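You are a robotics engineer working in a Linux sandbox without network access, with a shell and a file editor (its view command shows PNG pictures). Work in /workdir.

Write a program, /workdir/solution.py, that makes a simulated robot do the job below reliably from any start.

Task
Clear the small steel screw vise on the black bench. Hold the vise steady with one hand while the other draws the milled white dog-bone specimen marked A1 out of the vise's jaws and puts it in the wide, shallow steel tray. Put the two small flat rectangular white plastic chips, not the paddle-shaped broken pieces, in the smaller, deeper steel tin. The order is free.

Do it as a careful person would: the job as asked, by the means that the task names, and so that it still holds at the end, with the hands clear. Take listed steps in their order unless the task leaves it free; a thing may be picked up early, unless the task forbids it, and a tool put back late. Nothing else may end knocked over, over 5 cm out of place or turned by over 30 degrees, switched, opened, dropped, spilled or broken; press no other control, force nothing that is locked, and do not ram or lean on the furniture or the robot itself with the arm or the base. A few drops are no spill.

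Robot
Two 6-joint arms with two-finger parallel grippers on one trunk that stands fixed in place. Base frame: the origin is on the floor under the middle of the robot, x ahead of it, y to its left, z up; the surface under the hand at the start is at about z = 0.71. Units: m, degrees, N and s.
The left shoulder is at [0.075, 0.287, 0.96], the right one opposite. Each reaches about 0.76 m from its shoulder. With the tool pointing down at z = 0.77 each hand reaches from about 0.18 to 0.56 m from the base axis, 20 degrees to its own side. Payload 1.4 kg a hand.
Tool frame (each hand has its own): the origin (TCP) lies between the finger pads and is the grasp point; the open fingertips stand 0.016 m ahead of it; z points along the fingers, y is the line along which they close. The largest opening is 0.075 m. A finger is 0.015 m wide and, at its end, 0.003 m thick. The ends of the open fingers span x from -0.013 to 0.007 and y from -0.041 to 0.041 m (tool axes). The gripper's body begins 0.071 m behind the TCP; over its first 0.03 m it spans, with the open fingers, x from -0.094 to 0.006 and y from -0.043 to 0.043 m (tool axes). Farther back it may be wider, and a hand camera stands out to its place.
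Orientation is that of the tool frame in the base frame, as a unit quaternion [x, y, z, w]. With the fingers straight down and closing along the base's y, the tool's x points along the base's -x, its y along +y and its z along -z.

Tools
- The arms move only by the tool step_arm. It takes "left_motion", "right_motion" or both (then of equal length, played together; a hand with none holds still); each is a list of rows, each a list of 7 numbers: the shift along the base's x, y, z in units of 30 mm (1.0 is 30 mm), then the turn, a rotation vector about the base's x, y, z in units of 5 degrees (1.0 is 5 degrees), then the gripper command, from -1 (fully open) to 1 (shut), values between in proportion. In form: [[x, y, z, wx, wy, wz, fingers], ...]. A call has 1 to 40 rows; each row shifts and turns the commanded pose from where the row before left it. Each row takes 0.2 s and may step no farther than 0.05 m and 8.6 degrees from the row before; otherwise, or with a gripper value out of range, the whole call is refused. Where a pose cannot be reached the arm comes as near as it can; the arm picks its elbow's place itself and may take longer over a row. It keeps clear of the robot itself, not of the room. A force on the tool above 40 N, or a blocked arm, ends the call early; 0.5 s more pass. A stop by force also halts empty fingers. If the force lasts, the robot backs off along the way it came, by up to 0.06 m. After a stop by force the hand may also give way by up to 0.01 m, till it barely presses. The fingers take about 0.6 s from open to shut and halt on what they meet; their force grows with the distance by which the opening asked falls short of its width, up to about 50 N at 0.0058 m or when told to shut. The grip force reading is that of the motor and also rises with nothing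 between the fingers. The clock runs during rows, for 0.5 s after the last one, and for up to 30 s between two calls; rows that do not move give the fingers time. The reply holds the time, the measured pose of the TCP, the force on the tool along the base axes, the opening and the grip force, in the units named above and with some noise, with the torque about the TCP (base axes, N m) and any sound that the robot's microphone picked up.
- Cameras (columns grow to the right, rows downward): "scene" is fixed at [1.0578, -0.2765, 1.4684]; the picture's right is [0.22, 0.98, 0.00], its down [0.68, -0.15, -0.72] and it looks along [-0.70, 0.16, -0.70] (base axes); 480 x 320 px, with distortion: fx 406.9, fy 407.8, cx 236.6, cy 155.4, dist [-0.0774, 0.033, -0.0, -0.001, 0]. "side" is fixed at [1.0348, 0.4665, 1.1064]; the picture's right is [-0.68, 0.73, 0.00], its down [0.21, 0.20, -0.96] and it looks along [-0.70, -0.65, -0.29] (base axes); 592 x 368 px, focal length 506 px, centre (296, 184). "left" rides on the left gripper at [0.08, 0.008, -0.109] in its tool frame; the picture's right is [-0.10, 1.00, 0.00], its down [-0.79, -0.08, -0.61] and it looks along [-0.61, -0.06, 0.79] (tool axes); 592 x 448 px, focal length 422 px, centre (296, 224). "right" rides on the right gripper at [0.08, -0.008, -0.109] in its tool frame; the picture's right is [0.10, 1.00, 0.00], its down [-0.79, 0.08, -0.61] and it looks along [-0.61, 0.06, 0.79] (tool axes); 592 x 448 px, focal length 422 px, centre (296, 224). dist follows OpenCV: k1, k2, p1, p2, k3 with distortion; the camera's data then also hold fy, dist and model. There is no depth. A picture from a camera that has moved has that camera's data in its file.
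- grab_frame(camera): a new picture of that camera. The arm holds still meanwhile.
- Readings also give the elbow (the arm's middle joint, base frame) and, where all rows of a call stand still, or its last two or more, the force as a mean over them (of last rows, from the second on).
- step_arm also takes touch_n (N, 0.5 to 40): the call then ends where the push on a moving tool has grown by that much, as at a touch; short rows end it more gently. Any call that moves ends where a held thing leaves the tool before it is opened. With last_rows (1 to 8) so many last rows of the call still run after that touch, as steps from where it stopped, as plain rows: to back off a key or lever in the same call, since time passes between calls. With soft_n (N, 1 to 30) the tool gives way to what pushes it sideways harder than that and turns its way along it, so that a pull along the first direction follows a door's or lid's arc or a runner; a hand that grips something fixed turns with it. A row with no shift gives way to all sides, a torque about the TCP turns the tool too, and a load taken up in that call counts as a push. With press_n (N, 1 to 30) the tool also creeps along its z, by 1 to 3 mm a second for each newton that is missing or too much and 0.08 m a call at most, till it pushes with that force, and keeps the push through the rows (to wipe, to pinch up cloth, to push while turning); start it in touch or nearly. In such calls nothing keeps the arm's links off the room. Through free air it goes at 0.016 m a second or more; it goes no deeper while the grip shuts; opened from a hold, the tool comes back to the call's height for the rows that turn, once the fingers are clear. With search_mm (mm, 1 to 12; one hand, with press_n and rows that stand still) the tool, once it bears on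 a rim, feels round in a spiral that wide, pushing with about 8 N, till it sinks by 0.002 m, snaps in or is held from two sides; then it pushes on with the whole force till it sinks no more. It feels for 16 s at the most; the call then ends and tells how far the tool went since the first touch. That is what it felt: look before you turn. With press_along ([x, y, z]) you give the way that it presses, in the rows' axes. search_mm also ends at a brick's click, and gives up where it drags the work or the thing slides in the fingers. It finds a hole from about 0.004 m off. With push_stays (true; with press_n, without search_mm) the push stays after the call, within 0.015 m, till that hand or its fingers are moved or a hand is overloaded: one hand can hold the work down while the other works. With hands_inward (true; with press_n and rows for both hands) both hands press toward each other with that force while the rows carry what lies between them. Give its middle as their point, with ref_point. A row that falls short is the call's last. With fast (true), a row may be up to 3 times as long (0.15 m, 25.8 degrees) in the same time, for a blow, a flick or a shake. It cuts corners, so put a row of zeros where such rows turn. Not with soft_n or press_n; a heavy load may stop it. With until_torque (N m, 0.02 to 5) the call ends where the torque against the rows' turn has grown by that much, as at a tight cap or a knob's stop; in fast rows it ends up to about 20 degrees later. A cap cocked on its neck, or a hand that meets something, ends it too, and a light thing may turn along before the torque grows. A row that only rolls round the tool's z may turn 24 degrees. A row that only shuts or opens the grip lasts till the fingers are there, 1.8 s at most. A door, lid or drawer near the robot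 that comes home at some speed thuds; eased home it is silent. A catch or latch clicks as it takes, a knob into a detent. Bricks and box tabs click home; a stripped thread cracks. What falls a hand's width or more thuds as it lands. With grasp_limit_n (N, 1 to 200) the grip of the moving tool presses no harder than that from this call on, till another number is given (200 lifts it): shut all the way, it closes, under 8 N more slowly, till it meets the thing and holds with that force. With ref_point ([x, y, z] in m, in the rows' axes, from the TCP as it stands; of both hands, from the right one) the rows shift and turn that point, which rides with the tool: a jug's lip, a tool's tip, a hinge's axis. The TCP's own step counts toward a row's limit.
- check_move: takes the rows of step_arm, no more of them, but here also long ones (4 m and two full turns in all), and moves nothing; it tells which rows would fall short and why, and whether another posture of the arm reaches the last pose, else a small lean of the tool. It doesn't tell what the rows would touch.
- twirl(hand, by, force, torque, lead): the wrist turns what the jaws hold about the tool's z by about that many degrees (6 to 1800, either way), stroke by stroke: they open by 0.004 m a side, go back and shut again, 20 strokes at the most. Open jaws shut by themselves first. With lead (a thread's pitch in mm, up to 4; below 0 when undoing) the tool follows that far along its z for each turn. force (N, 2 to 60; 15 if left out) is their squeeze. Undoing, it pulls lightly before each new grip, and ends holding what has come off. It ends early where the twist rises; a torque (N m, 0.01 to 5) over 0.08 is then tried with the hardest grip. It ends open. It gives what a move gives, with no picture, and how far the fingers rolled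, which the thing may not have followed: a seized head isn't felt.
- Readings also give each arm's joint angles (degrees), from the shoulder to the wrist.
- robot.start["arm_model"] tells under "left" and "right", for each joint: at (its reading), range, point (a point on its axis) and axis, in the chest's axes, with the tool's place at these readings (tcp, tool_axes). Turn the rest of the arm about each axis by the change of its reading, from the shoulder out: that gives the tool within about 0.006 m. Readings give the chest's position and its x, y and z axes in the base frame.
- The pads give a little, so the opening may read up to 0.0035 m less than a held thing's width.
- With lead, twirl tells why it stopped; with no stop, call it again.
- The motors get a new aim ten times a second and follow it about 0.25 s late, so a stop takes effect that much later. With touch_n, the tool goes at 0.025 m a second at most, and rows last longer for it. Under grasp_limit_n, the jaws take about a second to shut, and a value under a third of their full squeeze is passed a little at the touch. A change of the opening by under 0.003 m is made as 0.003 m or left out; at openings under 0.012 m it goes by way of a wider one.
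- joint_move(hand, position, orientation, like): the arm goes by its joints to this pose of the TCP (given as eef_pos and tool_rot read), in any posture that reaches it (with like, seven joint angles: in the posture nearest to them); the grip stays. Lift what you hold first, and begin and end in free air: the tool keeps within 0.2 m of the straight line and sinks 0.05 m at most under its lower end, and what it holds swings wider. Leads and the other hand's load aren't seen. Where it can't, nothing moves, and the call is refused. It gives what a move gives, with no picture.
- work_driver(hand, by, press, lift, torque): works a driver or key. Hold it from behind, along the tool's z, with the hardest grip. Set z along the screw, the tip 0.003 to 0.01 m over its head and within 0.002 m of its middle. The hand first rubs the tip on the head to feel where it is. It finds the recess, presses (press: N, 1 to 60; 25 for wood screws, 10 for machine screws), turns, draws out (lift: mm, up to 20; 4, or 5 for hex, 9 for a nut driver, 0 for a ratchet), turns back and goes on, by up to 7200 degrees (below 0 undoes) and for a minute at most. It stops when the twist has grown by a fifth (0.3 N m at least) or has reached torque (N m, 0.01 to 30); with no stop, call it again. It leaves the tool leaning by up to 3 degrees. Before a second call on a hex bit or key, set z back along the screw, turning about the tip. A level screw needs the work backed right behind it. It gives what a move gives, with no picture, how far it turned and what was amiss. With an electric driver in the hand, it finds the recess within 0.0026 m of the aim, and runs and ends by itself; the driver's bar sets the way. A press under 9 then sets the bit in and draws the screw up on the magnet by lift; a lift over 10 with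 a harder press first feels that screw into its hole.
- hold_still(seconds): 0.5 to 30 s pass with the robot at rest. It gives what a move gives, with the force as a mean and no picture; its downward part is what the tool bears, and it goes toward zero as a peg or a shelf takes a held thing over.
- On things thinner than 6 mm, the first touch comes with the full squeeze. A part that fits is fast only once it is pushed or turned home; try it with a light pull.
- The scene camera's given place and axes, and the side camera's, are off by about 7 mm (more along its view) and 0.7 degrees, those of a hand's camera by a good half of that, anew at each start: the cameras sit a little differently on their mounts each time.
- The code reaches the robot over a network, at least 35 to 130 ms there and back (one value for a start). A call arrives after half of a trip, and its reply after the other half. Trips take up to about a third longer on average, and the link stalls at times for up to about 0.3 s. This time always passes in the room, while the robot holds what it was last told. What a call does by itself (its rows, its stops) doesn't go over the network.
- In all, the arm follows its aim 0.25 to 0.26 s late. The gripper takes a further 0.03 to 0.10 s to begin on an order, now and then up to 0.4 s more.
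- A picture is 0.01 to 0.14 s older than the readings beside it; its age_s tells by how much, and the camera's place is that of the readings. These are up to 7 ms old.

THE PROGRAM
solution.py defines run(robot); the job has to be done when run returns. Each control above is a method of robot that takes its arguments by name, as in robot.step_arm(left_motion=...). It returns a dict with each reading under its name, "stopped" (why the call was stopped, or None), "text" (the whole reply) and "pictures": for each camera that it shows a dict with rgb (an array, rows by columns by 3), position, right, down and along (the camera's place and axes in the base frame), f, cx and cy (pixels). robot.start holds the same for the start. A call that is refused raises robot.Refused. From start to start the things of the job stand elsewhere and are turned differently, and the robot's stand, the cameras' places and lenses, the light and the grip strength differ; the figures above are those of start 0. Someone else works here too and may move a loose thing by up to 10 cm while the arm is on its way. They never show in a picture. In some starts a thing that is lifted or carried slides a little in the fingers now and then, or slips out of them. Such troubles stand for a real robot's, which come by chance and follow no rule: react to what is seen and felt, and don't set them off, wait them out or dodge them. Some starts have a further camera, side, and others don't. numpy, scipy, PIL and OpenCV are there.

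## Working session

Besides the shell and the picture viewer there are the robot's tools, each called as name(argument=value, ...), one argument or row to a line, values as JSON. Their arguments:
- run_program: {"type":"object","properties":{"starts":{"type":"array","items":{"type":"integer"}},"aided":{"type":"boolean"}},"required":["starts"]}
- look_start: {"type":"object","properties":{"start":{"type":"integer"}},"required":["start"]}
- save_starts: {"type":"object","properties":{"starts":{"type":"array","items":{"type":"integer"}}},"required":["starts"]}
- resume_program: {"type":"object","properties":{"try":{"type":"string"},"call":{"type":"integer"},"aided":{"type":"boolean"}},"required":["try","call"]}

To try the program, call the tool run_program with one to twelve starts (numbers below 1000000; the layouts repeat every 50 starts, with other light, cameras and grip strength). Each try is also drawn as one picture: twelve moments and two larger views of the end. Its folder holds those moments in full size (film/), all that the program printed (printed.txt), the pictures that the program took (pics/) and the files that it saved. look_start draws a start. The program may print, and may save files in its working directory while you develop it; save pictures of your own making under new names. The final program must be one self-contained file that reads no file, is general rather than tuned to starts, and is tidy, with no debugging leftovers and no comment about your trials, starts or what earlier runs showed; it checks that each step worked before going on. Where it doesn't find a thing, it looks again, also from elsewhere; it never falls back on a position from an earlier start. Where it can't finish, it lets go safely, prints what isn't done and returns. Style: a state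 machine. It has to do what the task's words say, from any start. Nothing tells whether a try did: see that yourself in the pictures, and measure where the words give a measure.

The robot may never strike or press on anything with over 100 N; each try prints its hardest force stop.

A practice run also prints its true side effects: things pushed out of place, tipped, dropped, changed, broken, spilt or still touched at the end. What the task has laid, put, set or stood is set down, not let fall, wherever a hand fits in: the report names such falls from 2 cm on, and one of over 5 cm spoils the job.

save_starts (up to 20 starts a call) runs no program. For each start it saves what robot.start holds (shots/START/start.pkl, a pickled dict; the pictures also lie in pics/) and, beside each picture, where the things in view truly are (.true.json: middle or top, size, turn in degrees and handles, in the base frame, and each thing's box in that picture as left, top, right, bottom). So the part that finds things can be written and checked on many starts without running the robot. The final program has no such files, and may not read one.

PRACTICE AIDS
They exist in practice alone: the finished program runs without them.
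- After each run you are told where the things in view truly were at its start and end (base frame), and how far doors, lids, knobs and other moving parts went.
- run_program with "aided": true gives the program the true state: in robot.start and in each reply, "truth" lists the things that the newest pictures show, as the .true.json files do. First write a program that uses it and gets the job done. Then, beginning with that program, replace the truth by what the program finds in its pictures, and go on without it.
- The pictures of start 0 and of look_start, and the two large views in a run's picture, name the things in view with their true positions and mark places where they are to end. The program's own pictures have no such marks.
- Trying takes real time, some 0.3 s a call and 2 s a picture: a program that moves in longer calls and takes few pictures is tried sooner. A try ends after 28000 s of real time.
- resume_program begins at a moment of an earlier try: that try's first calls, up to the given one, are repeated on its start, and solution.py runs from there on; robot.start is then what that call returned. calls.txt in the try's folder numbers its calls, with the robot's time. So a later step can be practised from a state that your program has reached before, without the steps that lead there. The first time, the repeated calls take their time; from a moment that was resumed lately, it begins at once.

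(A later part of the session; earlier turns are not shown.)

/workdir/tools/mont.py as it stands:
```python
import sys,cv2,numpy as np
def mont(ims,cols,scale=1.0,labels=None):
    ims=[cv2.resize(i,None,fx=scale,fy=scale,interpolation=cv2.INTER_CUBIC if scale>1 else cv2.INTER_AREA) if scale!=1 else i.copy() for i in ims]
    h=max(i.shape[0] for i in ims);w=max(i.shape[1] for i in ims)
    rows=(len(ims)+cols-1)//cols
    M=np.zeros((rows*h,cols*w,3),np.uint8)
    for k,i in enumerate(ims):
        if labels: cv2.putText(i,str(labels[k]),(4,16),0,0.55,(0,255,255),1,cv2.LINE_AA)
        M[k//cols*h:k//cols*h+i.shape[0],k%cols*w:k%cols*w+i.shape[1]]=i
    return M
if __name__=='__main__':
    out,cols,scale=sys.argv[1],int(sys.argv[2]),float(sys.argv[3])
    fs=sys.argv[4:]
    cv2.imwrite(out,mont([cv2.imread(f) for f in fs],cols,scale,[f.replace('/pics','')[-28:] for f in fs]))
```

View /workdir/v/a.png

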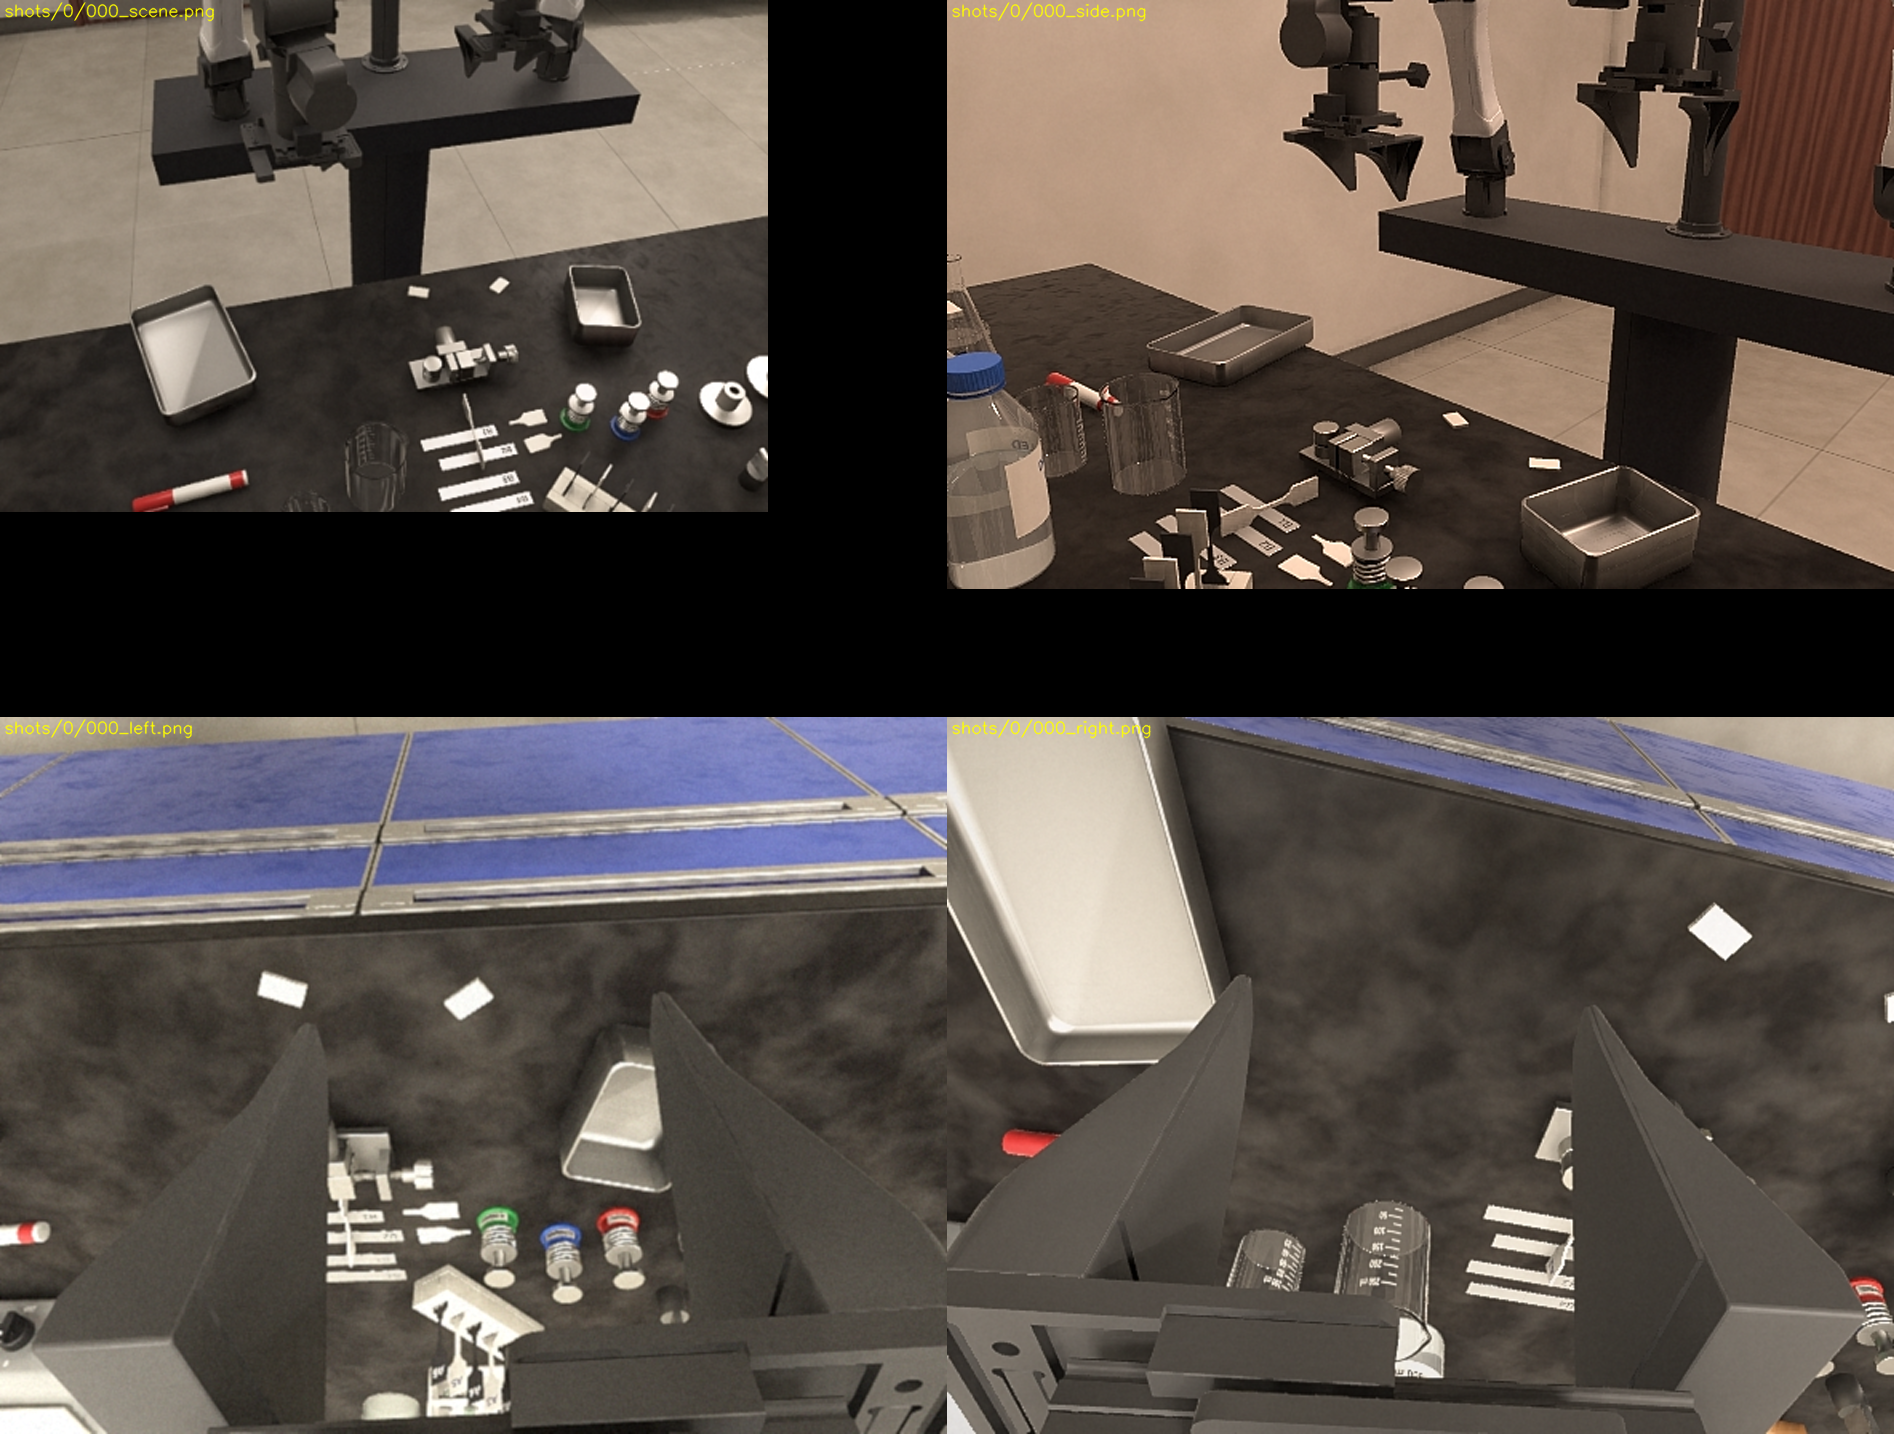

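View /workdir/v/b.png

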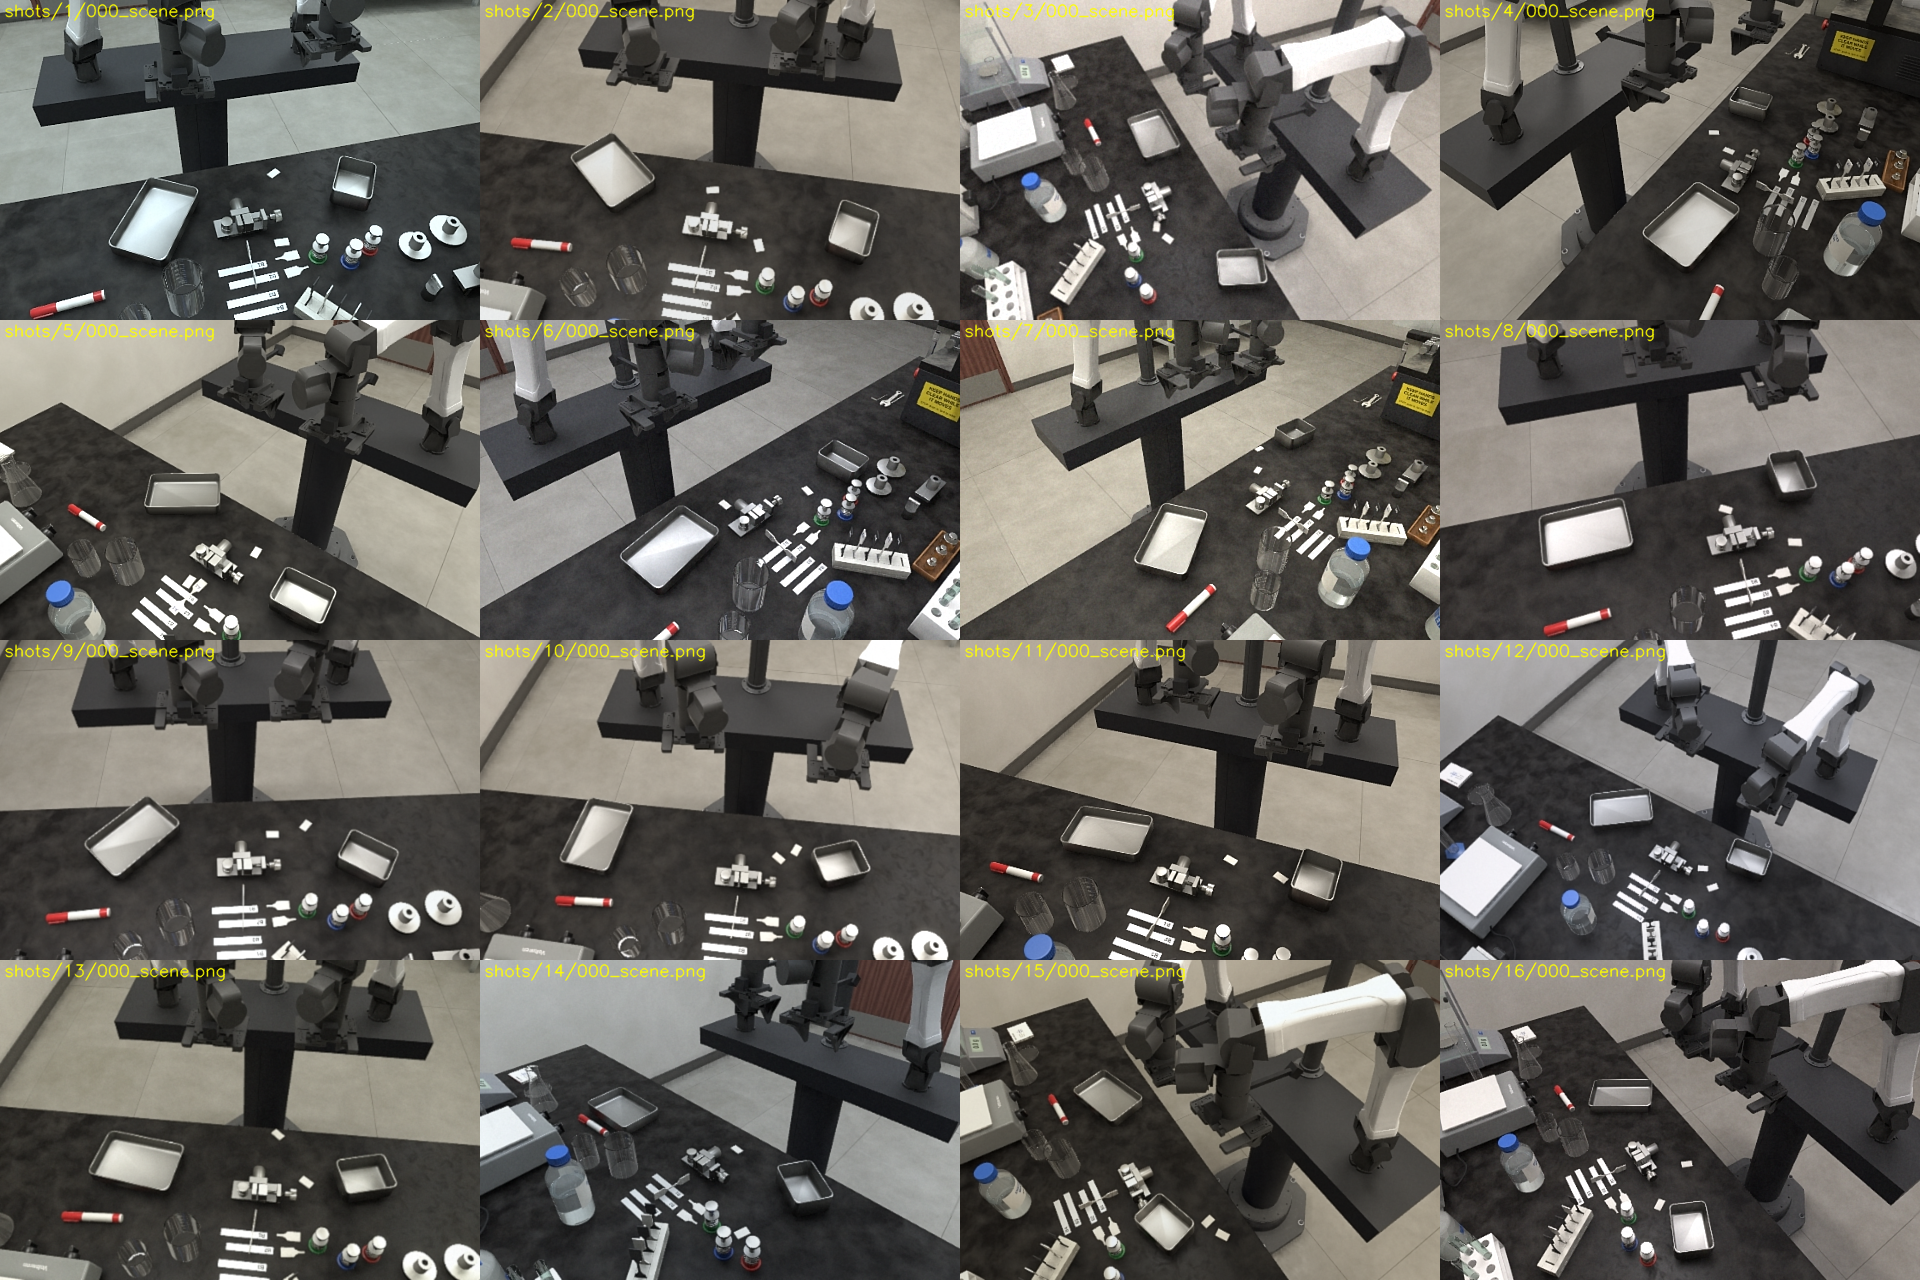

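```bash
cd /workdir; cat > tools/tr.py <<'E'
import json,glob,pickle
def truth(s):
    T={}
    for f in sorted(glob.glob(f'/workdir/shots/{s}/pics/*.true.json')):
        for t in json.load(open(f))['things']:
            key=(t['name'],tuple(t['centre']))
            T[key]=t
    return list(T.values())
def start(s): return pickle.load(open(f'/workdir/shots/{s}/start.pkl','rb'))
E
cat > /tmp/a.py <<'E'
import sys;sys.path.insert(0,'tools')
from tr import *
for s in range(30):
    T=truth(s);S=start(s)
    print('==',s,list(S['pictures']),S['chest position'])
    for n in ['lower grip','lower grip jaw','lower grip clamp screw','dog-bone specimen','specimen half','steel sample tray','scrap tin','plastic offcut']:
        for t in T:
            if t['name']==n: print('  ',n[:22].ljust(22),t['centre'],t.get('yaw',''),t.get('tilt',''),t.get('foot_top_z',''),t.get('now',''),t.get('size','') if s<3 else '')
E
python3 /tmp/a.py | head -150
```

```text
== 0 ['scene', 'right', 'left', 'side'] [-0.0, -0.0001, 0.96]
   lower grip             [0.557, -0.053, 0.732] -90.0 90 [0.71, 0.755]  [0.109, 0.045, 0.074]
   lower grip jaw         [0.58, -0.038, 0.739]    0.002 
   lower grip clamp screw [0.579, 0.027, 0.74]    480.0 
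   dog-bone specimen      [0.644, -0.051, 0.721] -94.0 89 [0.71, 0.731]  [0.002, 0.02, 0.05]
   specimen half          [0.694, -0.055, 0.722] -94.0 89 [0.711, 0.732]  [0.002, 0.02, 0.05]
   steel sample tray      [0.465, -0.401, 0.727] 15.0 0 [0.71, 0.745]  [0.2, 0.13, 0.035]
   scrap tin              [0.522, 0.197, 0.735] 163.0 0 [0.71, 0.76]  [0.12, 0.09, 0.05]
   plastic offcut         [0.415, -0.055, 0.712] 65.0 0 [0.71, 0.714]  [0.03, 0.018, 0.004]
   plastic offcut         [0.43, 0.074, 0.712] 125.0 0 [0.71, 0.714]  [0.03, 0.018, 0.004]
== 1 ['scene', 'right', 'left', 'side'] [-0.0001, -0.0, 0.9599]
   lower grip             [0.507, -0.003, 0.732] -90.0 90 [0.71, 0.755]  [0.109, 0.045, 0.074]
   lower grip jaw         [0.53, 0.012, 0.739]    0.002 
   lower grip clamp screw [0.529, 0.077, 0.74]    480.0 
   dog-bone specimen      [0.594, -0.001, 0.721] -94.0 89 [0.71, 0.731]  [0.002, 0.02, 0.05]
   specimen half          [0.644, -0.005, 0.722] -94.0 89 [0.711, 0.732]  [0.002, 0.02, 0.05]
   steel sample tray      [0.469, -0.177, 0.727] 149.0 0 [0.71, 0.745]  [0.2, 0.13, 0.035]
   scrap tin              [0.478, 0.285, 0.735] 146.0 0 [0.71, 0.76]  [0.12, 0.09, 0.05]
   plastic offcut         [0.383, 0.119, 0.712] 120.0 0 [0.71, 0.714]  [0.03, 0.018, 0.004]
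   plastic offcut         [0.58, 0.075, 0.712] -95.0 0 [0.71, 0.714]  [0.03, 0.018, 0.004]
== 2 ['scene', 'right', 'left', 'side'] [-0.0, -0.0001, 0.9599]
   lower grip             [0.557, -0.003, 0.732] -90.0 90 [0.71, 0.755]  [0.109, 0.045, 0.074]
   lower grip jaw         [0.58, 0.012, 0.739]    0.002 
   lower grip clamp screw [0.579, 0.077, 0.74]    480.0 
   dog-bone specimen      [0.644, -0.001, 0.721] -94.0 89 [0.71, 0.731]  [0.002, 0.02, 0.05]
   specimen half          [0.694, -0.005, 0.722] -94.0 89 [0.711, 0.732]  [0.002, 0.02, 0.05]
   steel sample tray      [0.457, -0.261, 0.727] -130.0 0 [0.71, 0.745]  [0.2, 0.13, 0.035]
   scrap tin              [0.538, 0.317, 0.735] -16.0 0 [0.71, 0.76]  [0.12, 0.09, 0.05]
   plastic offcut         [0.463, -0.009, 0.712] -76.0 0 [0.71, 0.714]  [0.03, 0.018, 0.004]
   plastic offcut         [0.591, 0.116, 0.712] 19.0 0 [0.71, 0.714]  [0.03, 0.018, 0.004]
== 3 ['scene', 'right', 'left', 'side'] [0.0, 0.0001, 0.9601]
   lower grip             [0.557, 0.047, 0.732] -90.0 90 [0.71, 0.755]  
   lower grip jaw         [0.58, 0.062, 0.739]    0.002 
   lower grip clamp screw [0.579, 0.127, 0.74]    480.0 
   dog-bone specimen      [0.644, 0.049, 0.721] -94.0 89 [0.71, 0.731]  
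   steel sample tray      [0.481, -0.191, 0.727] 88.0 0 [0.71, 0.745]  
   scrap tin              [0.451, 0.349, 0.735] -24.0 0 [0.71, 0.76]  
   plastic offcut         [0.598, 0.131, 0.712] 61.0 0 [0.71, 0.714]  
   plastic offcut         [0.584, 0.179, 0.712] -62.0 0 [0.71, 0.714]  
== 4 ['scene', 'right', 'left', 'side'] [-0.0001, 0.0, 0.96]
   lower grip             [0.507, -0.003, 0.732] -90.0 90 [0.71, 0.755]  
   lower grip jaw         [0.53, 0.012, 0.739]    0.002 
   lower grip clamp screw [0.529, 0.077, 0.74]    480.0 
   dog-bone specimen      [0.594, -0.001, 0.721] -94.0 89 [0.71, 0.731]  
   steel sample tray      [0.498, -0.199, 0.727] -98.0 0 [0.71, 0.745]  
   scrap tin              [0.424, 0.295, 0.735] 6.0 0 [0.71, 0.76]  
   plastic offcut         [0.454, 0.081, 0.712] 0.0 0 [0.71, 0.714]  
   plastic offcut         [0.382, 0.129, 0.712] -149.0 0 [0.71, 0.714]  
== 5 ['scene', 'right', 'left', 'side'] [-0.0001, 0.0001, 0.96]
   lower grip             [0.607, -0.003, 0.732] -90.0 90 [0.71, 0.755]  
   lower grip jaw         [0.63, 0.012, 0.739]    0.002 
   lower grip clamp screw [0.629, 0.077, 0.74]    480.0 
   dog-bone specimen      [0.695, 0.009, 0.713] 178.0 90 [0.712, 0.714]  
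   steel sample tray      [0.504, -0.206, 0.727] -52.0 0 [0.71, 0.745]  
   scrap tin              [0.586, 0.215, 0.735] 97.0 0 [0.71, 0.76]  
   plastic offcut         [0.534, 0.06, 0.712] 8.0 0 [0.71, 0.714]  
   plastic offcut         [0.692, -0.015, 0.712] 7.0 0 [0.71, 0.714]  
== 6 ['scene', 'right', 'left', 'side'] [-0.0001, 0.0, 0.9601]
   lower grip             [0.507, -0.003, 0.732] -90.0 90 [0.71, 0.755]  
   lower grip jaw         [0.53, 0.012, 0.739]    0.002 
   lower grip clamp screw [0.529, 0.077, 0.74]    480.0 
   dog-bone specimen      [0.594, -0.001, 0.721] -94.0 89 [0.71, 0.731]  
   specimen half          [0.644, -0.005, 0.722] -94.0 89 [0.711, 0.732]  
   steel sample tray      [0.465, -0.198, 0.727] 100.0 0 [0.71, 0.745]  
   scrap tin              [0.543, 0.335, 0.735] 3.0 0 [0.71, 0.76]  
   plastic offcut         [0.436, -0.012, 0.712] 2.0 0 [0.71, 0.714]  
   plastic offcut         [0.542, 0.19, 0.712] 168.0 0 [0.71, 0.714]  
== 7 ['scene', 'right', 'left', 'side'] [-0.0, 0.0001, 0.96]
   lower grip             [0.557, -0.053, 0.732] -90.0 90 [0.71, 0.755]  
   lower grip jaw         [0.58, -0.038, 0.739]    0.002 
   lower grip clamp screw [0.579, 0.027, 0.74]    480.0 
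   dog-bone specimen      [0.644, -0.051, 0.721] -94.0 89 [0.71, 0.731]  
   steel sample tray      [0.508, -0.33, 0.727] -58.0 0 [0.71, 0.745]  
   scrap tin              [0.436, 0.271, 0.735] -98.0 0 [0.71, 0.76]  
   plastic offcut         [0.392, 0.136, 0.712] -96.0 0 [0.71, 0.714]  
   plastic offcut         [0.463, 0.046, 0.712] -73.0 0 [0.71, 0.714]  
== 8 ['scene', 'right', 'left', 'side'] [0.0, -0.0001, 0.9601]
   lower grip             [0.557, 0.047, 0.732] -90.0 90 [0.71, 0.755]  
   lower grip jaw         [0.58, 0.062, 0.739]    0.002 
   lower grip clamp screw [0.579, 0.127, 0.74]    480.0 
   dog-bone specimen      [0.644, 0.049, 0.721] -94.0 89 [0.71, 0.731]  
   steel sample tray      [0.48, -0.272, 0.727] 92.0 0 [0.71, 0.745]  
   scrap tin              [0.44, 0.236, 0.735] -3.0 0 [0.71, 0.76]  
   plastic offcut         [0.603, 0.188, 0.712] -106.0 0 [0.71, 0.714]  
   plastic offcut         [0.483, 0.059, 0.712] -124.0 0 [0.71, 0.714]  
== 9 ['scene', 'right', 'left', 'side'] [-0.0001, 0.0003, 0.9598]
   lower grip             [0.557, -0.003, 0.732] -90.0 90 [0.71, 0.755]  
   lower grip jaw         [0.58, 0.012, 0.739]    0.002 
   lower grip clamp screw [0.579, 0.077, 0.74]    480.0 
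   dog-bone specimen      [0.644, -0.001, 0.721] -94.0 89 [0.71, 0.731]  
   steel sample tray      [0.482, -0.257, 0.727] -45.0 0 [0.71, 0.745]  
   scrap tin              [0.573, 0.289, 0.735] 55.0 0 [0.71, 0.76]  
   plastic offcut         [0.482, 0.081, 0.712] 87.0 0 [0.71, 0.714]  
   plastic offcut         [0.46, 0.167, 0.712] 138.0 0 [0.71, 0.714]  
== 10 ['scene', 'right', 'left', 'side'] [0.0001, -0.0, 0.96]
   lower grip             [0.507, -0.003, 0.732] -90.0 90 [0.71, 0.755]  
   lower grip jaw         [0.53, 0.012, 0.739]    0.002 
   lower grip clamp screw [0.529, 0.077, 0.74]    480.0 
   dog-bone specimen      [0.594, -0.001, 0.721] -94.0 89 [0.71, 0.731]  
   steel sample tray      [0.445, -0.373, 0.727] -6.0 0 [0.71, 0.745]  
   scrap tin              [0.462, 0.243, 0.735] -70.0 0 [0.71, 0.76]  
   plastic offcut         [0.422, 0.141, 0.712] -26.0 0 [0.71, 0.714]  
   plastic offcut         [0.45, 0.096, 0.712] -129.0 0 [0.71, 0.714]  
== 11 ['scene', 'right', 'left', 'side'] [0.0001, 0.0, 0.9599]
   lower grip             [0.557, -0.003, 0.732] -90.0 90 [0.71, 0.755]  
   lower grip jaw         [0.58, 0.012, 0.739]    0.002 
   lower grip clamp screw [0.579, 0.077, 0.74]    480.0 
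   dog-bone specimen      [0.644, -0.001, 0.721] -94.0 89 [0.71, 0.731]  
   steel sample tray      [0.498, -0.213, 0.727] 97.0 0 [0.71, 0.745]  
   scrap tin              [0.475, 0.287, 0.735] 174.0 0 [0.71, 0.76]  
   plastic offcut         [0.466, 0.093, 0.712] 73.0 0 [0.71, 0.714]  
   plastic offcut         [0.477, 0.214, 0.712] 66.0 0 [0.71, 0.714]  
== 12 ['scene', 'right', 'left', 'side'] [0.0, -0.0, 0.9599]
   lower grip             [0.507, -0.003, 0.732] -90.0 90 [0.71, 0.755]  
   lower grip jaw         [0.53, 0.012, 0.739]    0.002 
   lower grip clamp screw [0.529, 0.077, 0.74]    480.0 
   dog-bone specimen      [0.594, -0.001, 0.721] -94.0 89 [0.71, 0.731]  
   steel sample tray      [0.449, -0.228, 0.727] -51.0 0 [0.71, 0.745]  
   scrap tin              [0.404, 0.212, 0.735] -82.0 0 [0.71, 0.76]  
   plastic offcut         [0.528, 0.159, 0.712] -39.0 0 [0.71, 0.714]  
   plastic offcut         [0.489, 0.104, 0.712] 118.0 0 [0.71, 0.714]  
== 13 ['scene', 'right', 'left', 'side'] [-0.0, 0.0001, 0.9601]
   lower grip             [0.557, -0.003, 0.732] -90.0 90 [0.71, 0.755]  
   lower grip jaw         [0.58, 0.012, 0.739]    0.002 
   lower grip clamp screw [0.579, 0.077, 0.74]    480.0 
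   dog-bone specimen      [0.644, -0.001, 0.721] -94.0 89 [0.71, 0.731]  
   steel sample tray      [0.526, -0.291, 0.727] -97.0 0 [0.71, 0.745]  
   scrap tin              [0.519, 0.243, 0.735] -75.0 0 [0.71, 0.76]  
   plastic offcut         [0.397, 0.04, 0.712] 49.0 0 [0.71, 0.714]  
   plastic offcut         [0.529, 0.113, 0.712] -126.0 0 [0.71, 0.714]  
== 14 ['scene', 'right', 'left', 'side'] [-0.0, 0.0002, 0.96]
   lower grip             [0.557, -0.003, 0.732] -90.0 90 [0.71, 0.755]  
   lower grip jaw         [0.58, 0.012, 0.739]    0.002 
   lower grip clamp screw [0.579, 0.077, 0.74]    480.0 
   dog-bone specimen      [0.644, -0.001, 0.721] -94.0 89 [0.71, 0.731]  
   steel sample tray      [0.572, -0.352, 0.727] -89.0 0 [0.71, 0.745]  
   scrap tin              [0.476, 0.226, 0.735] -123.0 0 [0.71, 0.76]  
   plastic offcut         [0.458, 0.012, 0.712] -97.0 0 [0.71, 0.714]  
   plastic offcut         [0.65, 0.195, 0.712] 162.0 0 [0.71, 0.714]  
== 15 ['scene', 'right', 'left', 'side'] [0.0, 0.0002, 0.9599]
   lower grip             [0.507, -0.003, 0.732] -90.0 90 [0.71, 0.755]  
   lower grip jaw         [0.53, 0.012, 0.739]    0.002 
   lower grip clamp screw [0.529, 0.077, 0.74]    480.0 
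   dog-bone specimen      [0.594, -0.001, 0.721] -94.0 89 [0.71, 0.731]  
   specimen half          [0.644, -0.005, 0.722] -94.0 89 [0.711, 0.732]  
   steel sample tray      [0.468, -0.316, 0.727] 108.0 0 [0.71, 0.745]  
   scrap tin              [0.506, 0.146, 0.735] -72.0 0 [0.71, 0.76]  
   plastic offcut         [0.397, 0.232, 0.712] 121.0 0 [0.71, 0.714]  
   plastic offcut         [0.409, 0.185, 0.712] -166.0 0 [0.71, 0.714]  
== 16 ['scene', 'right', 'left', 'side'] [0.0001, -0.0001, 0.9601]Exception ignored on flushing sys.stdout:
BrokenPipeError: [Errno 32] Broken pipe
```

```bash
cd /workdir; cat > /tmp/b.py <<'E'
import sys;sys.path.insert(0,'tools')
from tr import *;from mont import mont
import cv2,json
ims=[];L=[]
for s in range(30):
    for c in ['side']:
        try: T=json.load(open(f'shots/{s}/pics/000_{c}.true.json'))['things']
        except: continue
        b=[t['box'] for t in T if t['name']=='lower grip']
        if not b: continue
        b=b[0];im=cv2.imread(f'shots/{s}/pics/000_{c}.png')
        cx,cy=(b[0]+b[2])//2,(b[1]+b[3])//2
        im=cv2.copyMakeBorder(im,100,100,100,100,cv2.BORDER_CONSTANT)
        ims.append(im[cy+100-45:cy+100+65,cx+100-100:cx+100+100]);L.append(s)
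cv2.imwrite('v/a.png',mont(ims[:12],3,3.2,L))
E
python3 /tmp/b.py
```

```text
(no output)
```

View /workdir/v/a.png

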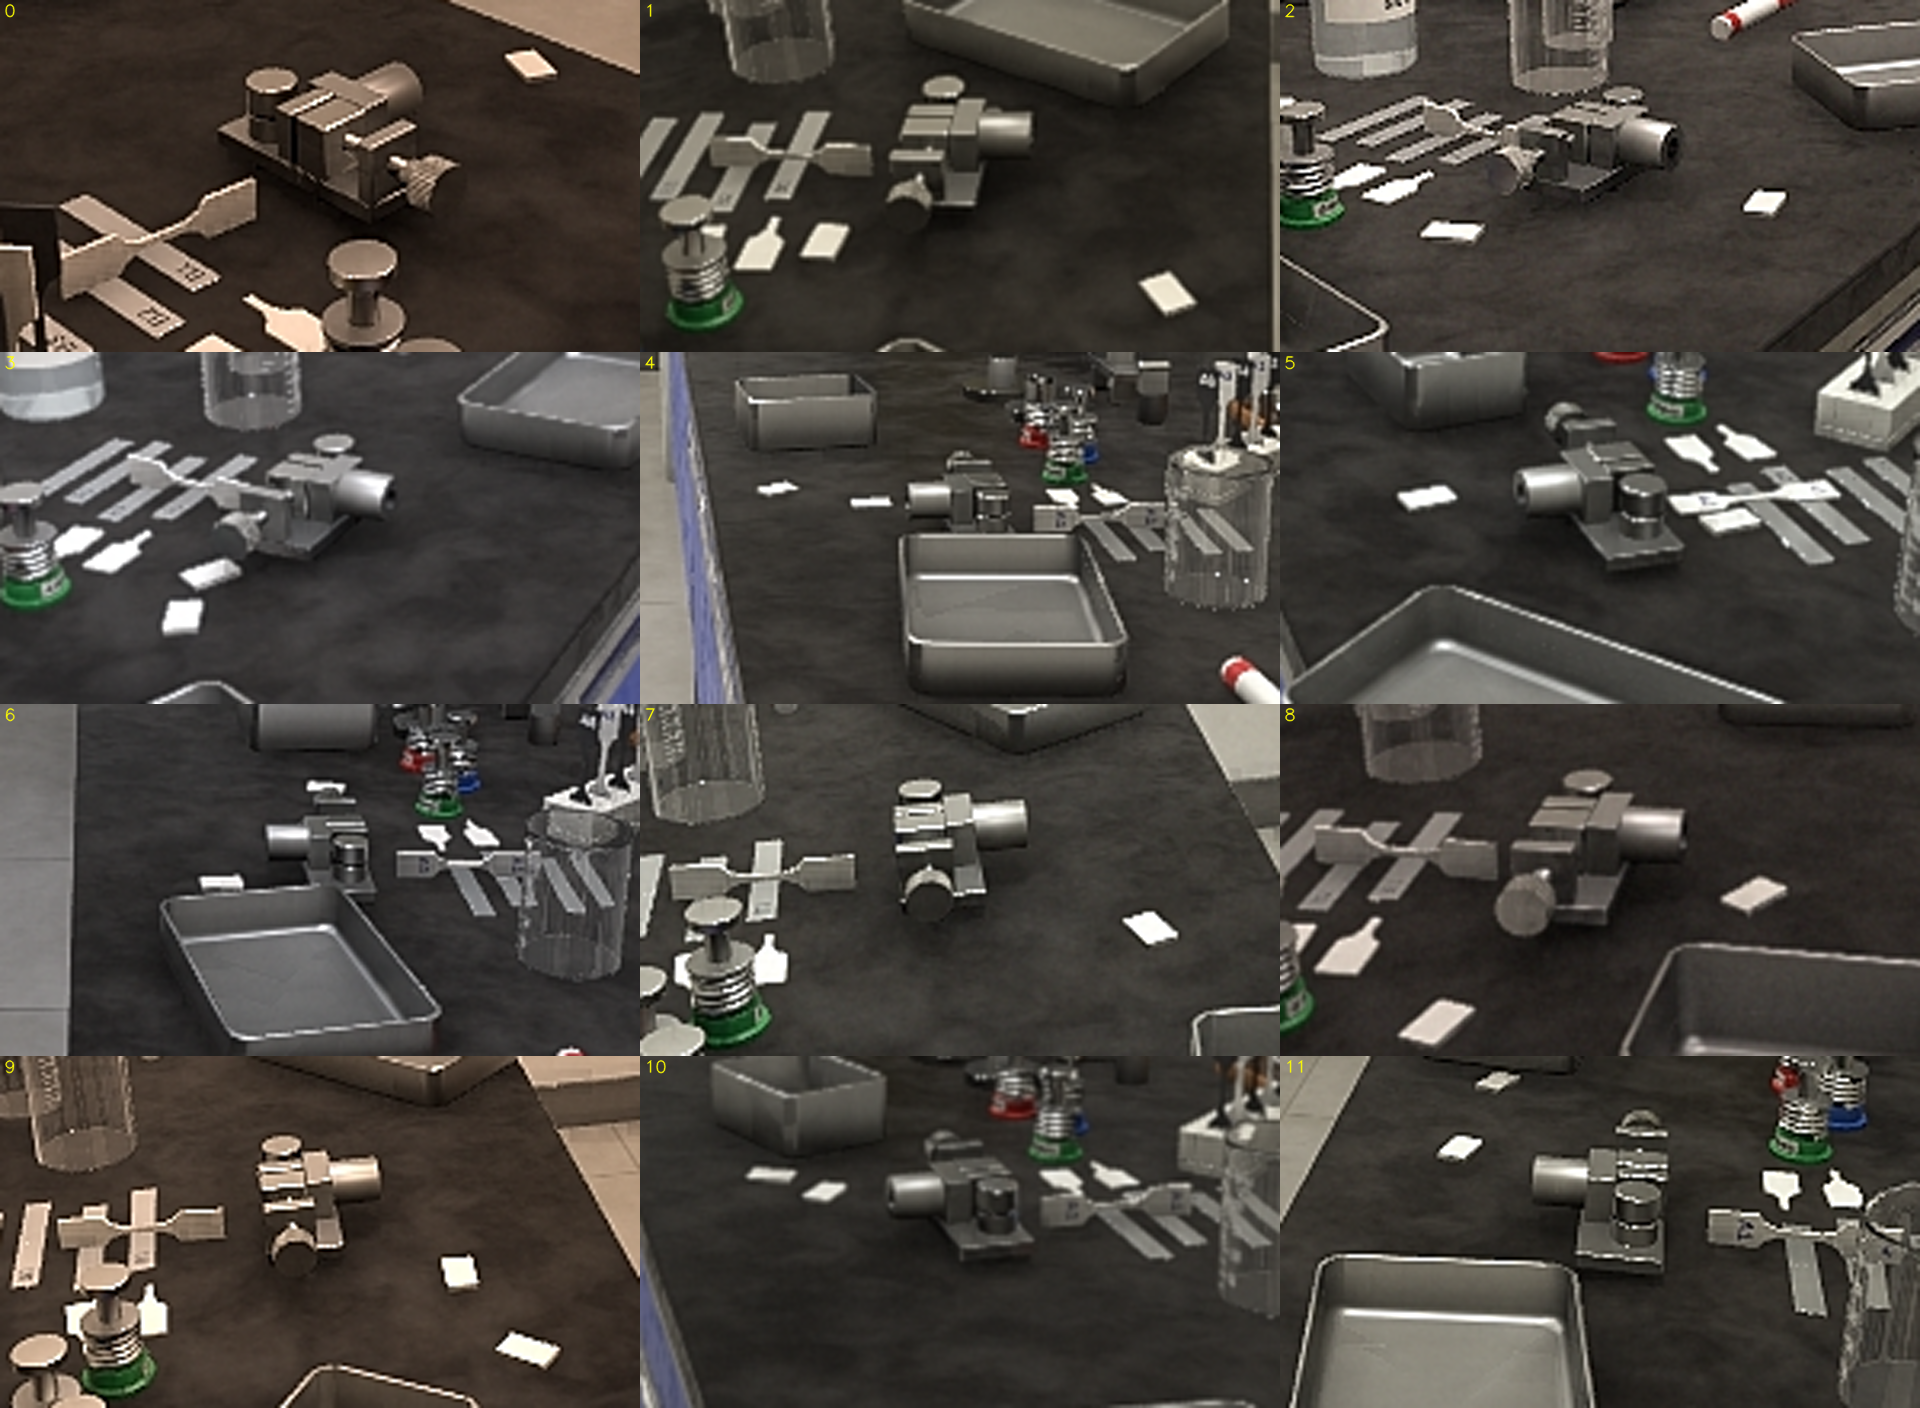

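```bash
cd /workdir; cat > /tmp/a.py <<'E'
import sys;sys.path.insert(0,'tools')
from tr import *
import numpy as np
names={}
for s in range(30):
    T=truth(s);S=start(s)
    g=lambda n:[t for t in T if t['name']==n]
    v=g('lower grip')[0]['centre']
    sp=g('dog-bone specimen')
    print(s,len(S['pictures']),'vise',v[:2],'spec',[(np.round(np.array(t['centre'])-[v[0],v[1],0],3).tolist(),t['yaw'],t['tilt']) for t in sp],'tray',[(t['centre'][:2],t['yaw']) for t in g('steel sample tray')],'tin',[(t['centre'][:2],t['yaw']) for t in g('scrap tin')],'chips',[(t['centre'],t['yaw']) for t in g('plastic offcut')])
    for t in T: names.setdefault(t['name'],[]).append((np.round(np.array(t['centre'])-[v[0],v[1],0],3).tolist(),t.get('size'),t.get('yaw')))
for n,l in names.items():
    c=np.array([x[0] for x in l])
    print(n,len(l),c.min(0),c.max(0),l[0][1],l[0][2])
E
python3 /tmp/a.py
```

```text
0 4 vise [0.557, -0.053] spec [([0.087, 0.002, 0.721], -94.0, 89)] tray [([0.465, -0.401], 15.0)] tin [([0.522, 0.197], 163.0)] chips [([0.415, -0.055, 0.712], 65.0), ([0.43, 0.074, 0.712], 125.0)]
1 4 vise [0.507, -0.003] spec [([0.087, 0.002, 0.721], -94.0, 89)] tray [([0.469, -0.177], 149.0)] tin [([0.478, 0.285], 146.0)] chips [([0.383, 0.119, 0.712], 120.0), ([0.58, 0.075, 0.712], -95.0)]
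2 4 vise [0.557, -0.003] spec [([0.087, 0.002, 0.721], -94.0, 89)] tray [([0.457, -0.261], -130.0)] tin [([0.538, 0.317], -16.0)] chips [([0.463, -0.009, 0.712], -76.0), ([0.591, 0.116, 0.712], 19.0)]
3 4 vise [0.557, 0.047] spec [([0.087, 0.002, 0.721], -94.0, 89)] tray [([0.481, -0.191], 88.0)] tin [([0.451, 0.349], -24.0)] chips [([0.598, 0.131, 0.712], 61.0), ([0.584, 0.179, 0.712], -62.0)]
4 4 vise [0.507, -0.003] spec [([0.087, 0.002, 0.721], -94.0, 89)] tray [([0.498, -0.199], -98.0)] tin [([0.424, 0.295], 6.0)] chips [([0.454, 0.081, 0.712], 0.0), ([0.382, 0.129, 0.712], -149.0)]
5 4 vise [0.607, -0.003] spec [([0.088, 0.012, 0.713], 178.0, 90)] tray [([0.504, -0.206], -52.0)] tin [([0.586, 0.215], 97.0)] chips [([0.534, 0.06, 0.712], 8.0), ([0.692, -0.015, 0.712], 7.0)]
6 4 vise [0.507, -0.003] spec [([0.087, 0.002, 0.721], -94.0, 89)] tray [([0.465, -0.198], 100.0)] tin [([0.543, 0.335], 3.0)] chips [([0.436, -0.012, 0.712], 2.0), ([0.542, 0.19, 0.712], 168.0)]
7 4 vise [0.557, -0.053] spec [([0.087, 0.002, 0.721], -94.0, 89)] tray [([0.508, -0.33], -58.0)] tin [([0.436, 0.271], -98.0)] chips [([0.392, 0.136, 0.712], -96.0), ([0.463, 0.046, 0.712], -73.0)]
8 4 vise [0.557, 0.047] spec [([0.087, 0.002, 0.721], -94.0, 89)] tray [([0.48, -0.272], 92.0)] tin [([0.44, 0.236], -3.0)] chips [([0.603, 0.188, 0.712], -106.0), ([0.483, 0.059, 0.712], -124.0)]
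9 4 vise [0.557, -0.003] spec [([0.087, 0.002, 0.721], -94.0, 89)] tray [([0.482, -0.257], -45.0)] tin [([0.573, 0.289], 55.0)] chips [([0.482, 0.081, 0.712], 87.0), ([0.46, 0.167, 0.712], 138.0)]
10 4 vise [0.507, -0.003] spec [([0.087, 0.002, 0.721], -94.0, 89)] tray [([0.445, -0.373], -6.0)] tin [([0.462, 0.243], -70.0)] chips [([0.422, 0.141, 0.712], -26.0), ([0.45, 0.096, 0.712], -129.0)]
11 4 vise [0.557, -0.003] spec [([0.087, 0.002, 0.721], -94.0, 89)] tray [([0.498, -0.213], 97.0)] tin [([0.475, 0.287], 174.0)] chips [([0.466, 0.093, 0.712], 73.0), ([0.477, 0.214, 0.712], 66.0)]
12 4 vise [0.507, -0.003] spec [([0.087, 0.002, 0.721], -94.0, 89)] tray [([0.449, -0.228], -51.0)] tin [([0.404, 0.212], -82.0)] chips [([0.528, 0.159, 0.712], -39.0), ([0.489, 0.104, 0.712], 118.0)]
13 4 vise [0.557, -0.003] spec [([0.087, 0.002, 0.721], -94.0, 89)] tray [([0.526, -0.291], -97.0)] tin [([0.519, 0.243], -75.0)] chips [([0.397, 0.04, 0.712], 49.0), ([0.529, 0.113, 0.712], -126.0)]
14 4 vise [0.557, -0.003] spec [([0.087, 0.002, 0.721], -94.0, 89)] tray [([0.572, -0.352], -89.0)] tin [([0.476, 0.226], -123.0)] chips [([0.458, 0.012, 0.712], -97.0), ([0.65, 0.195, 0.712], 162.0)]
15 4 vise [0.507, -0.003] spec [([0.087, 0.002, 0.721], -94.0, 89)] tray [([0.468, -0.316], 108.0)] tin [([0.506, 0.146], -72.0)] chips [([0.397, 0.232, 0.712], 121.0), ([0.409, 0.185, 0.712], -166.0)]
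16 4 vise [0.557, -0.053] spec [([0.087, 0.002, 0.721], -94.0, 89)] tray [([0.505, -0.307], -32.0)] tin [([0.574, 0.203], -115.0)] chips [([0.597, 0.097, 0.712], -145.0), ([0.468, 0.029, 0.712], -24.0)]
17 4 vise [0.507, -0.053] spec [([0.087, 0.002, 0.721], -94.0, 89)] tray [([0.484, -0.339], 122.0)] tin [([0.495, 0.318], 107.0)] chips [([0.398, 0.103, 0.712], 166.0), ([0.581, 0.147, 0.712], -58.0)]
18 4 vise [0.557, 0.047] spec [([0.087, 0.002, 0.721], -94.0, 89)] tray [([0.464, -0.231], -109.0)] tin [([0.516, 0.284], -179.0)] chips [([0.47, 0.033, 0.712], -32.0), ([0.524, 0.172, 0.712], 30.0)]
19 4 vise [0.557, -0.003] spec [([0.087, 0.002, 0.721], -94.0, 89)] tray [([0.519, -0.194], 159.0)] tin [([0.43, 0.232], 60.0)] chips [([0.436, 0.061, 0.712], 51.0), ([0.59, 0.108, 0.712], -72.0)]
20 4 vise [0.557, -0.053] spec [([0.087, 0.002, 0.721], -94.0, 89)] tray [([0.451, -0.329], -71.0)] tin [([0.56, 0.129], 7.0)] chips [([0.446, -0.048, 0.712], -80.0), ([0.477, -0.015, 0.712], 128.0)]
21 4 vise [0.557, -0.003] spec [([0.087, 0.002, 0.721], -94.0, 89)] tray [([0.476, -0.237], 123.0)] tin [([0.467, 0.343], -54.0)] chips [([0.462, 0.097, 0.712], 80.0), ([0.59, 0.105, 0.712], 163.0)]
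22 4 vise [0.507, -0.003] spec [([0.087, 0.002, 0.721], -94.0, 89)] tray [([0.407, -0.247], -17.0)] tin [([0.508, 0.301], 27.0)] chips [([0.372, 0.223, 0.712], 126.0), ([0.423, 0.164, 0.712], -26.0)]
23 4 vise [0.607, 0.047] spec [([0.087, 0.002, 0.721], -94.0, 89)] tray [([0.551, -0.305], 125.0)] tin [([0.474, 0.306], -171.0)] chips [([0.463, 0.113, 0.712], -40.0), ([0.523, 0.127, 0.712], 149.0)]
24 4 vise [0.607, -0.053] spec [([0.087, 0.002, 0.721], -94.0, 89)] tray [([0.518, -0.394], -52.0)] tin [([0.618, 0.323], -56.0)] chips [([0.497, 0.042, 0.712], -144.0), ([0.549, 0.16, 0.712], -116.0)]
25 4 vise [0.557, -0.053] spec [([0.087, 0.002, 0.721], -94.0, 89)] tray [([0.472, -0.241], 160.0)] tin [([0.493, 0.306], -53.0)] chips [([0.505, 0.185, 0.712], 5.0), ([0.624, -0.012, 0.712], 44.0)]
26 4 vise [0.557, 0.047] spec [([0.087, 0.002, 0.721], -94.0, 89)] tray [([0.505, -0.244], 125.0)] tin [([0.453, 0.374], 58.0)] chips [([0.407, 0.235, 0.712], 114.0), ([0.636, 0.252, 0.712], 58.0)]
27 4 vise [0.557, -0.003] spec [([0.087, 0.002, 0.721], -94.0, 89)] tray [([0.528, -0.325], -93.0)] tin [([0.504, 0.181], -175.0)] chips [([0.45, 0.109, 0.712], 140.0), ([0.548, 0.102, 0.712], 154.0)]
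28 4 vise [0.507, 0.047] spec [([0.087, 0.002, 0.721], -94.0, 89)] tray [([0.417, -0.243], -148.0)] tin [([0.452, 0.387], 84.0)] chips [([0.477, 0.265, 0.712], -114.0), ([0.541, 0.262, 0.712], 171.0)]
29 4 vise [0.557, 0.047] spec [([0.087, 0.002, 0.721], -94.0, 89)] tray [([0.482, -0.148], -95.0)] tin [([0.573, 0.35], 95.0)] chips [([0.472, 0.25, 0.712], -6.0), ([0.476, 0.106, 0.712], 165.0)]
lower grip 30 [0.    0.    0.732] [0.    0.    0.732] [0.109, 0.045, 0.074] -90.0
dog-bone specimen 30 [0.087 0.002 0.713] [0.088 0.012 0.721] [0.002, 0.02, 0.05] -94.0
steel sample tray 30 [-0.106 -0.37   0.727] [ 0.015 -0.174  0.727] [0.2, 0.13, 0.035] 15.0
plastic offcut 60 [-0.165 -0.014  0.712] [0.093 0.238 0.712] [0.03, 0.018, 0.004] 65.0
scrap tin 30 [-0.133  0.149  0.735] [0.036 0.376 0.735] [0.12, 0.09, 0.05] 163.0
lower grip jaw 30 [0.023 0.015 0.739] [0.023 0.015 0.739] None None
lower grip clamp screw 30 [0.022 0.08  0.74 ] [0.022 0.08  0.74 ] None None
medium lab beaker 11 [ 0.153 -0.137  0.757] [ 0.153 -0.137  0.757] [0.075, 0.071, 0.095] -80.0
first strip end 15 [ 0.113 -0.043  0.711] [ 0.113 -0.043  0.711] None None
marker pen 3 [ 0.114 -0.35   0.719] [ 0.114 -0.35   0.719] [0.018, 0.017, 0.121] -176.0
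aluminium strip 13 [0.113 0.007 0.711] [0.113 0.007 0.711] [0.05, 0.015, 0.002] -90.0
second strip end 4 [ 0.144 -0.028  0.711] [ 0.144 -0.028  0.711] None None
specimen half 5 [ 0.137 -0.002  0.722] [ 0.137 -0.002  0.722] [0.002, 0.02, 0.05] -94.0
small lab beaker 1 [ 0.204 -0.226  0.748] [ 0.204 -0.226  0.748] [0.06, 0.057, 0.076] -120.0
red buffer plunger 20 [0.131 0.253 0.764] [0.131 0.253 0.764] None None
green buffer plunger 25 [0.123 0.14  0.764] [0.123 0.14  0.764] None None
blue buffer plunger 19 [0.151 0.2   0.764] [0.151 0.2   0.764] None None
spring buffer 43 [0.123 0.14  0.73 ] [0.151 0.253 0.73 ] [0.038, 0.038, 0.04] -104.0
spent specimen piece 24 [0.108 0.078 0.711] [0.143 0.088 0.711] [0.02, 0.05, 0.002] -180.0
upper platen 4 [0.155 0.348 0.731] [0.155 0.348 0.731] [0.068, 0.066, 0.042] -90.0
```

look_start(
  start=5,
)

```text
clock: 0.0
left_eef_pos: [0.3108, 0.1247, 0.9537]
left_tool_rot: [0.0, 1.0, -0.008, 0.007]
left_contact_force: [0.0, 0.0, -0.1]
left_ft_torque: [0.03, -0.01, 0.02]
left_grip_width: 0.0751
left_gripper_force: 0.1
left_joint angles: [30.5, 14.7, 0.0, 93.8, 70.4, 89.6, 30.6]
left_elbow: [0.1351, 0.256, 1.2151]
right_eef_pos: [0.3161, -0.1005, 0.9521]
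right_tool_rot: [-0.002, 1.0, -0.002, -0.004]
right_contact_force: [-1.0, 0.3, 0.0]
right_ft_torque: [-0.01, -0.01, -0.02]
right_grip_width: 0.0751
right_gripper_force: 0.0
right_joint angles: [33.6, 20.1, 0.0, 87.3, 73.1, 89.9, 33.4]
right_elbow: [0.152, -0.239, 1.2082]
chest position: [-0.0001, 0.0001, 0.96]
chest axes: [[1.0, -0.0002, 0.0], [0.0002, 1.0, 0.0], [0.0, 0.0, 1.0]]
pictures: runs/003_start5/pics/000_scene.png, runs/003_start5/pics/000_right.png, runs/003_start5/pics/000_left.png, runs/003_start5/pics/000_side.png
```

```bash
cd /workdir; python3 tools/mont.py v/a.png 2 1.6 runs/003_start5/pics/000_{scene,side,left,right}.png; python3 tools/mont.py v/b.png 4 0.8 shots/{1..8}/pics/000_{left,right}.png
```

```text
(no output)
```

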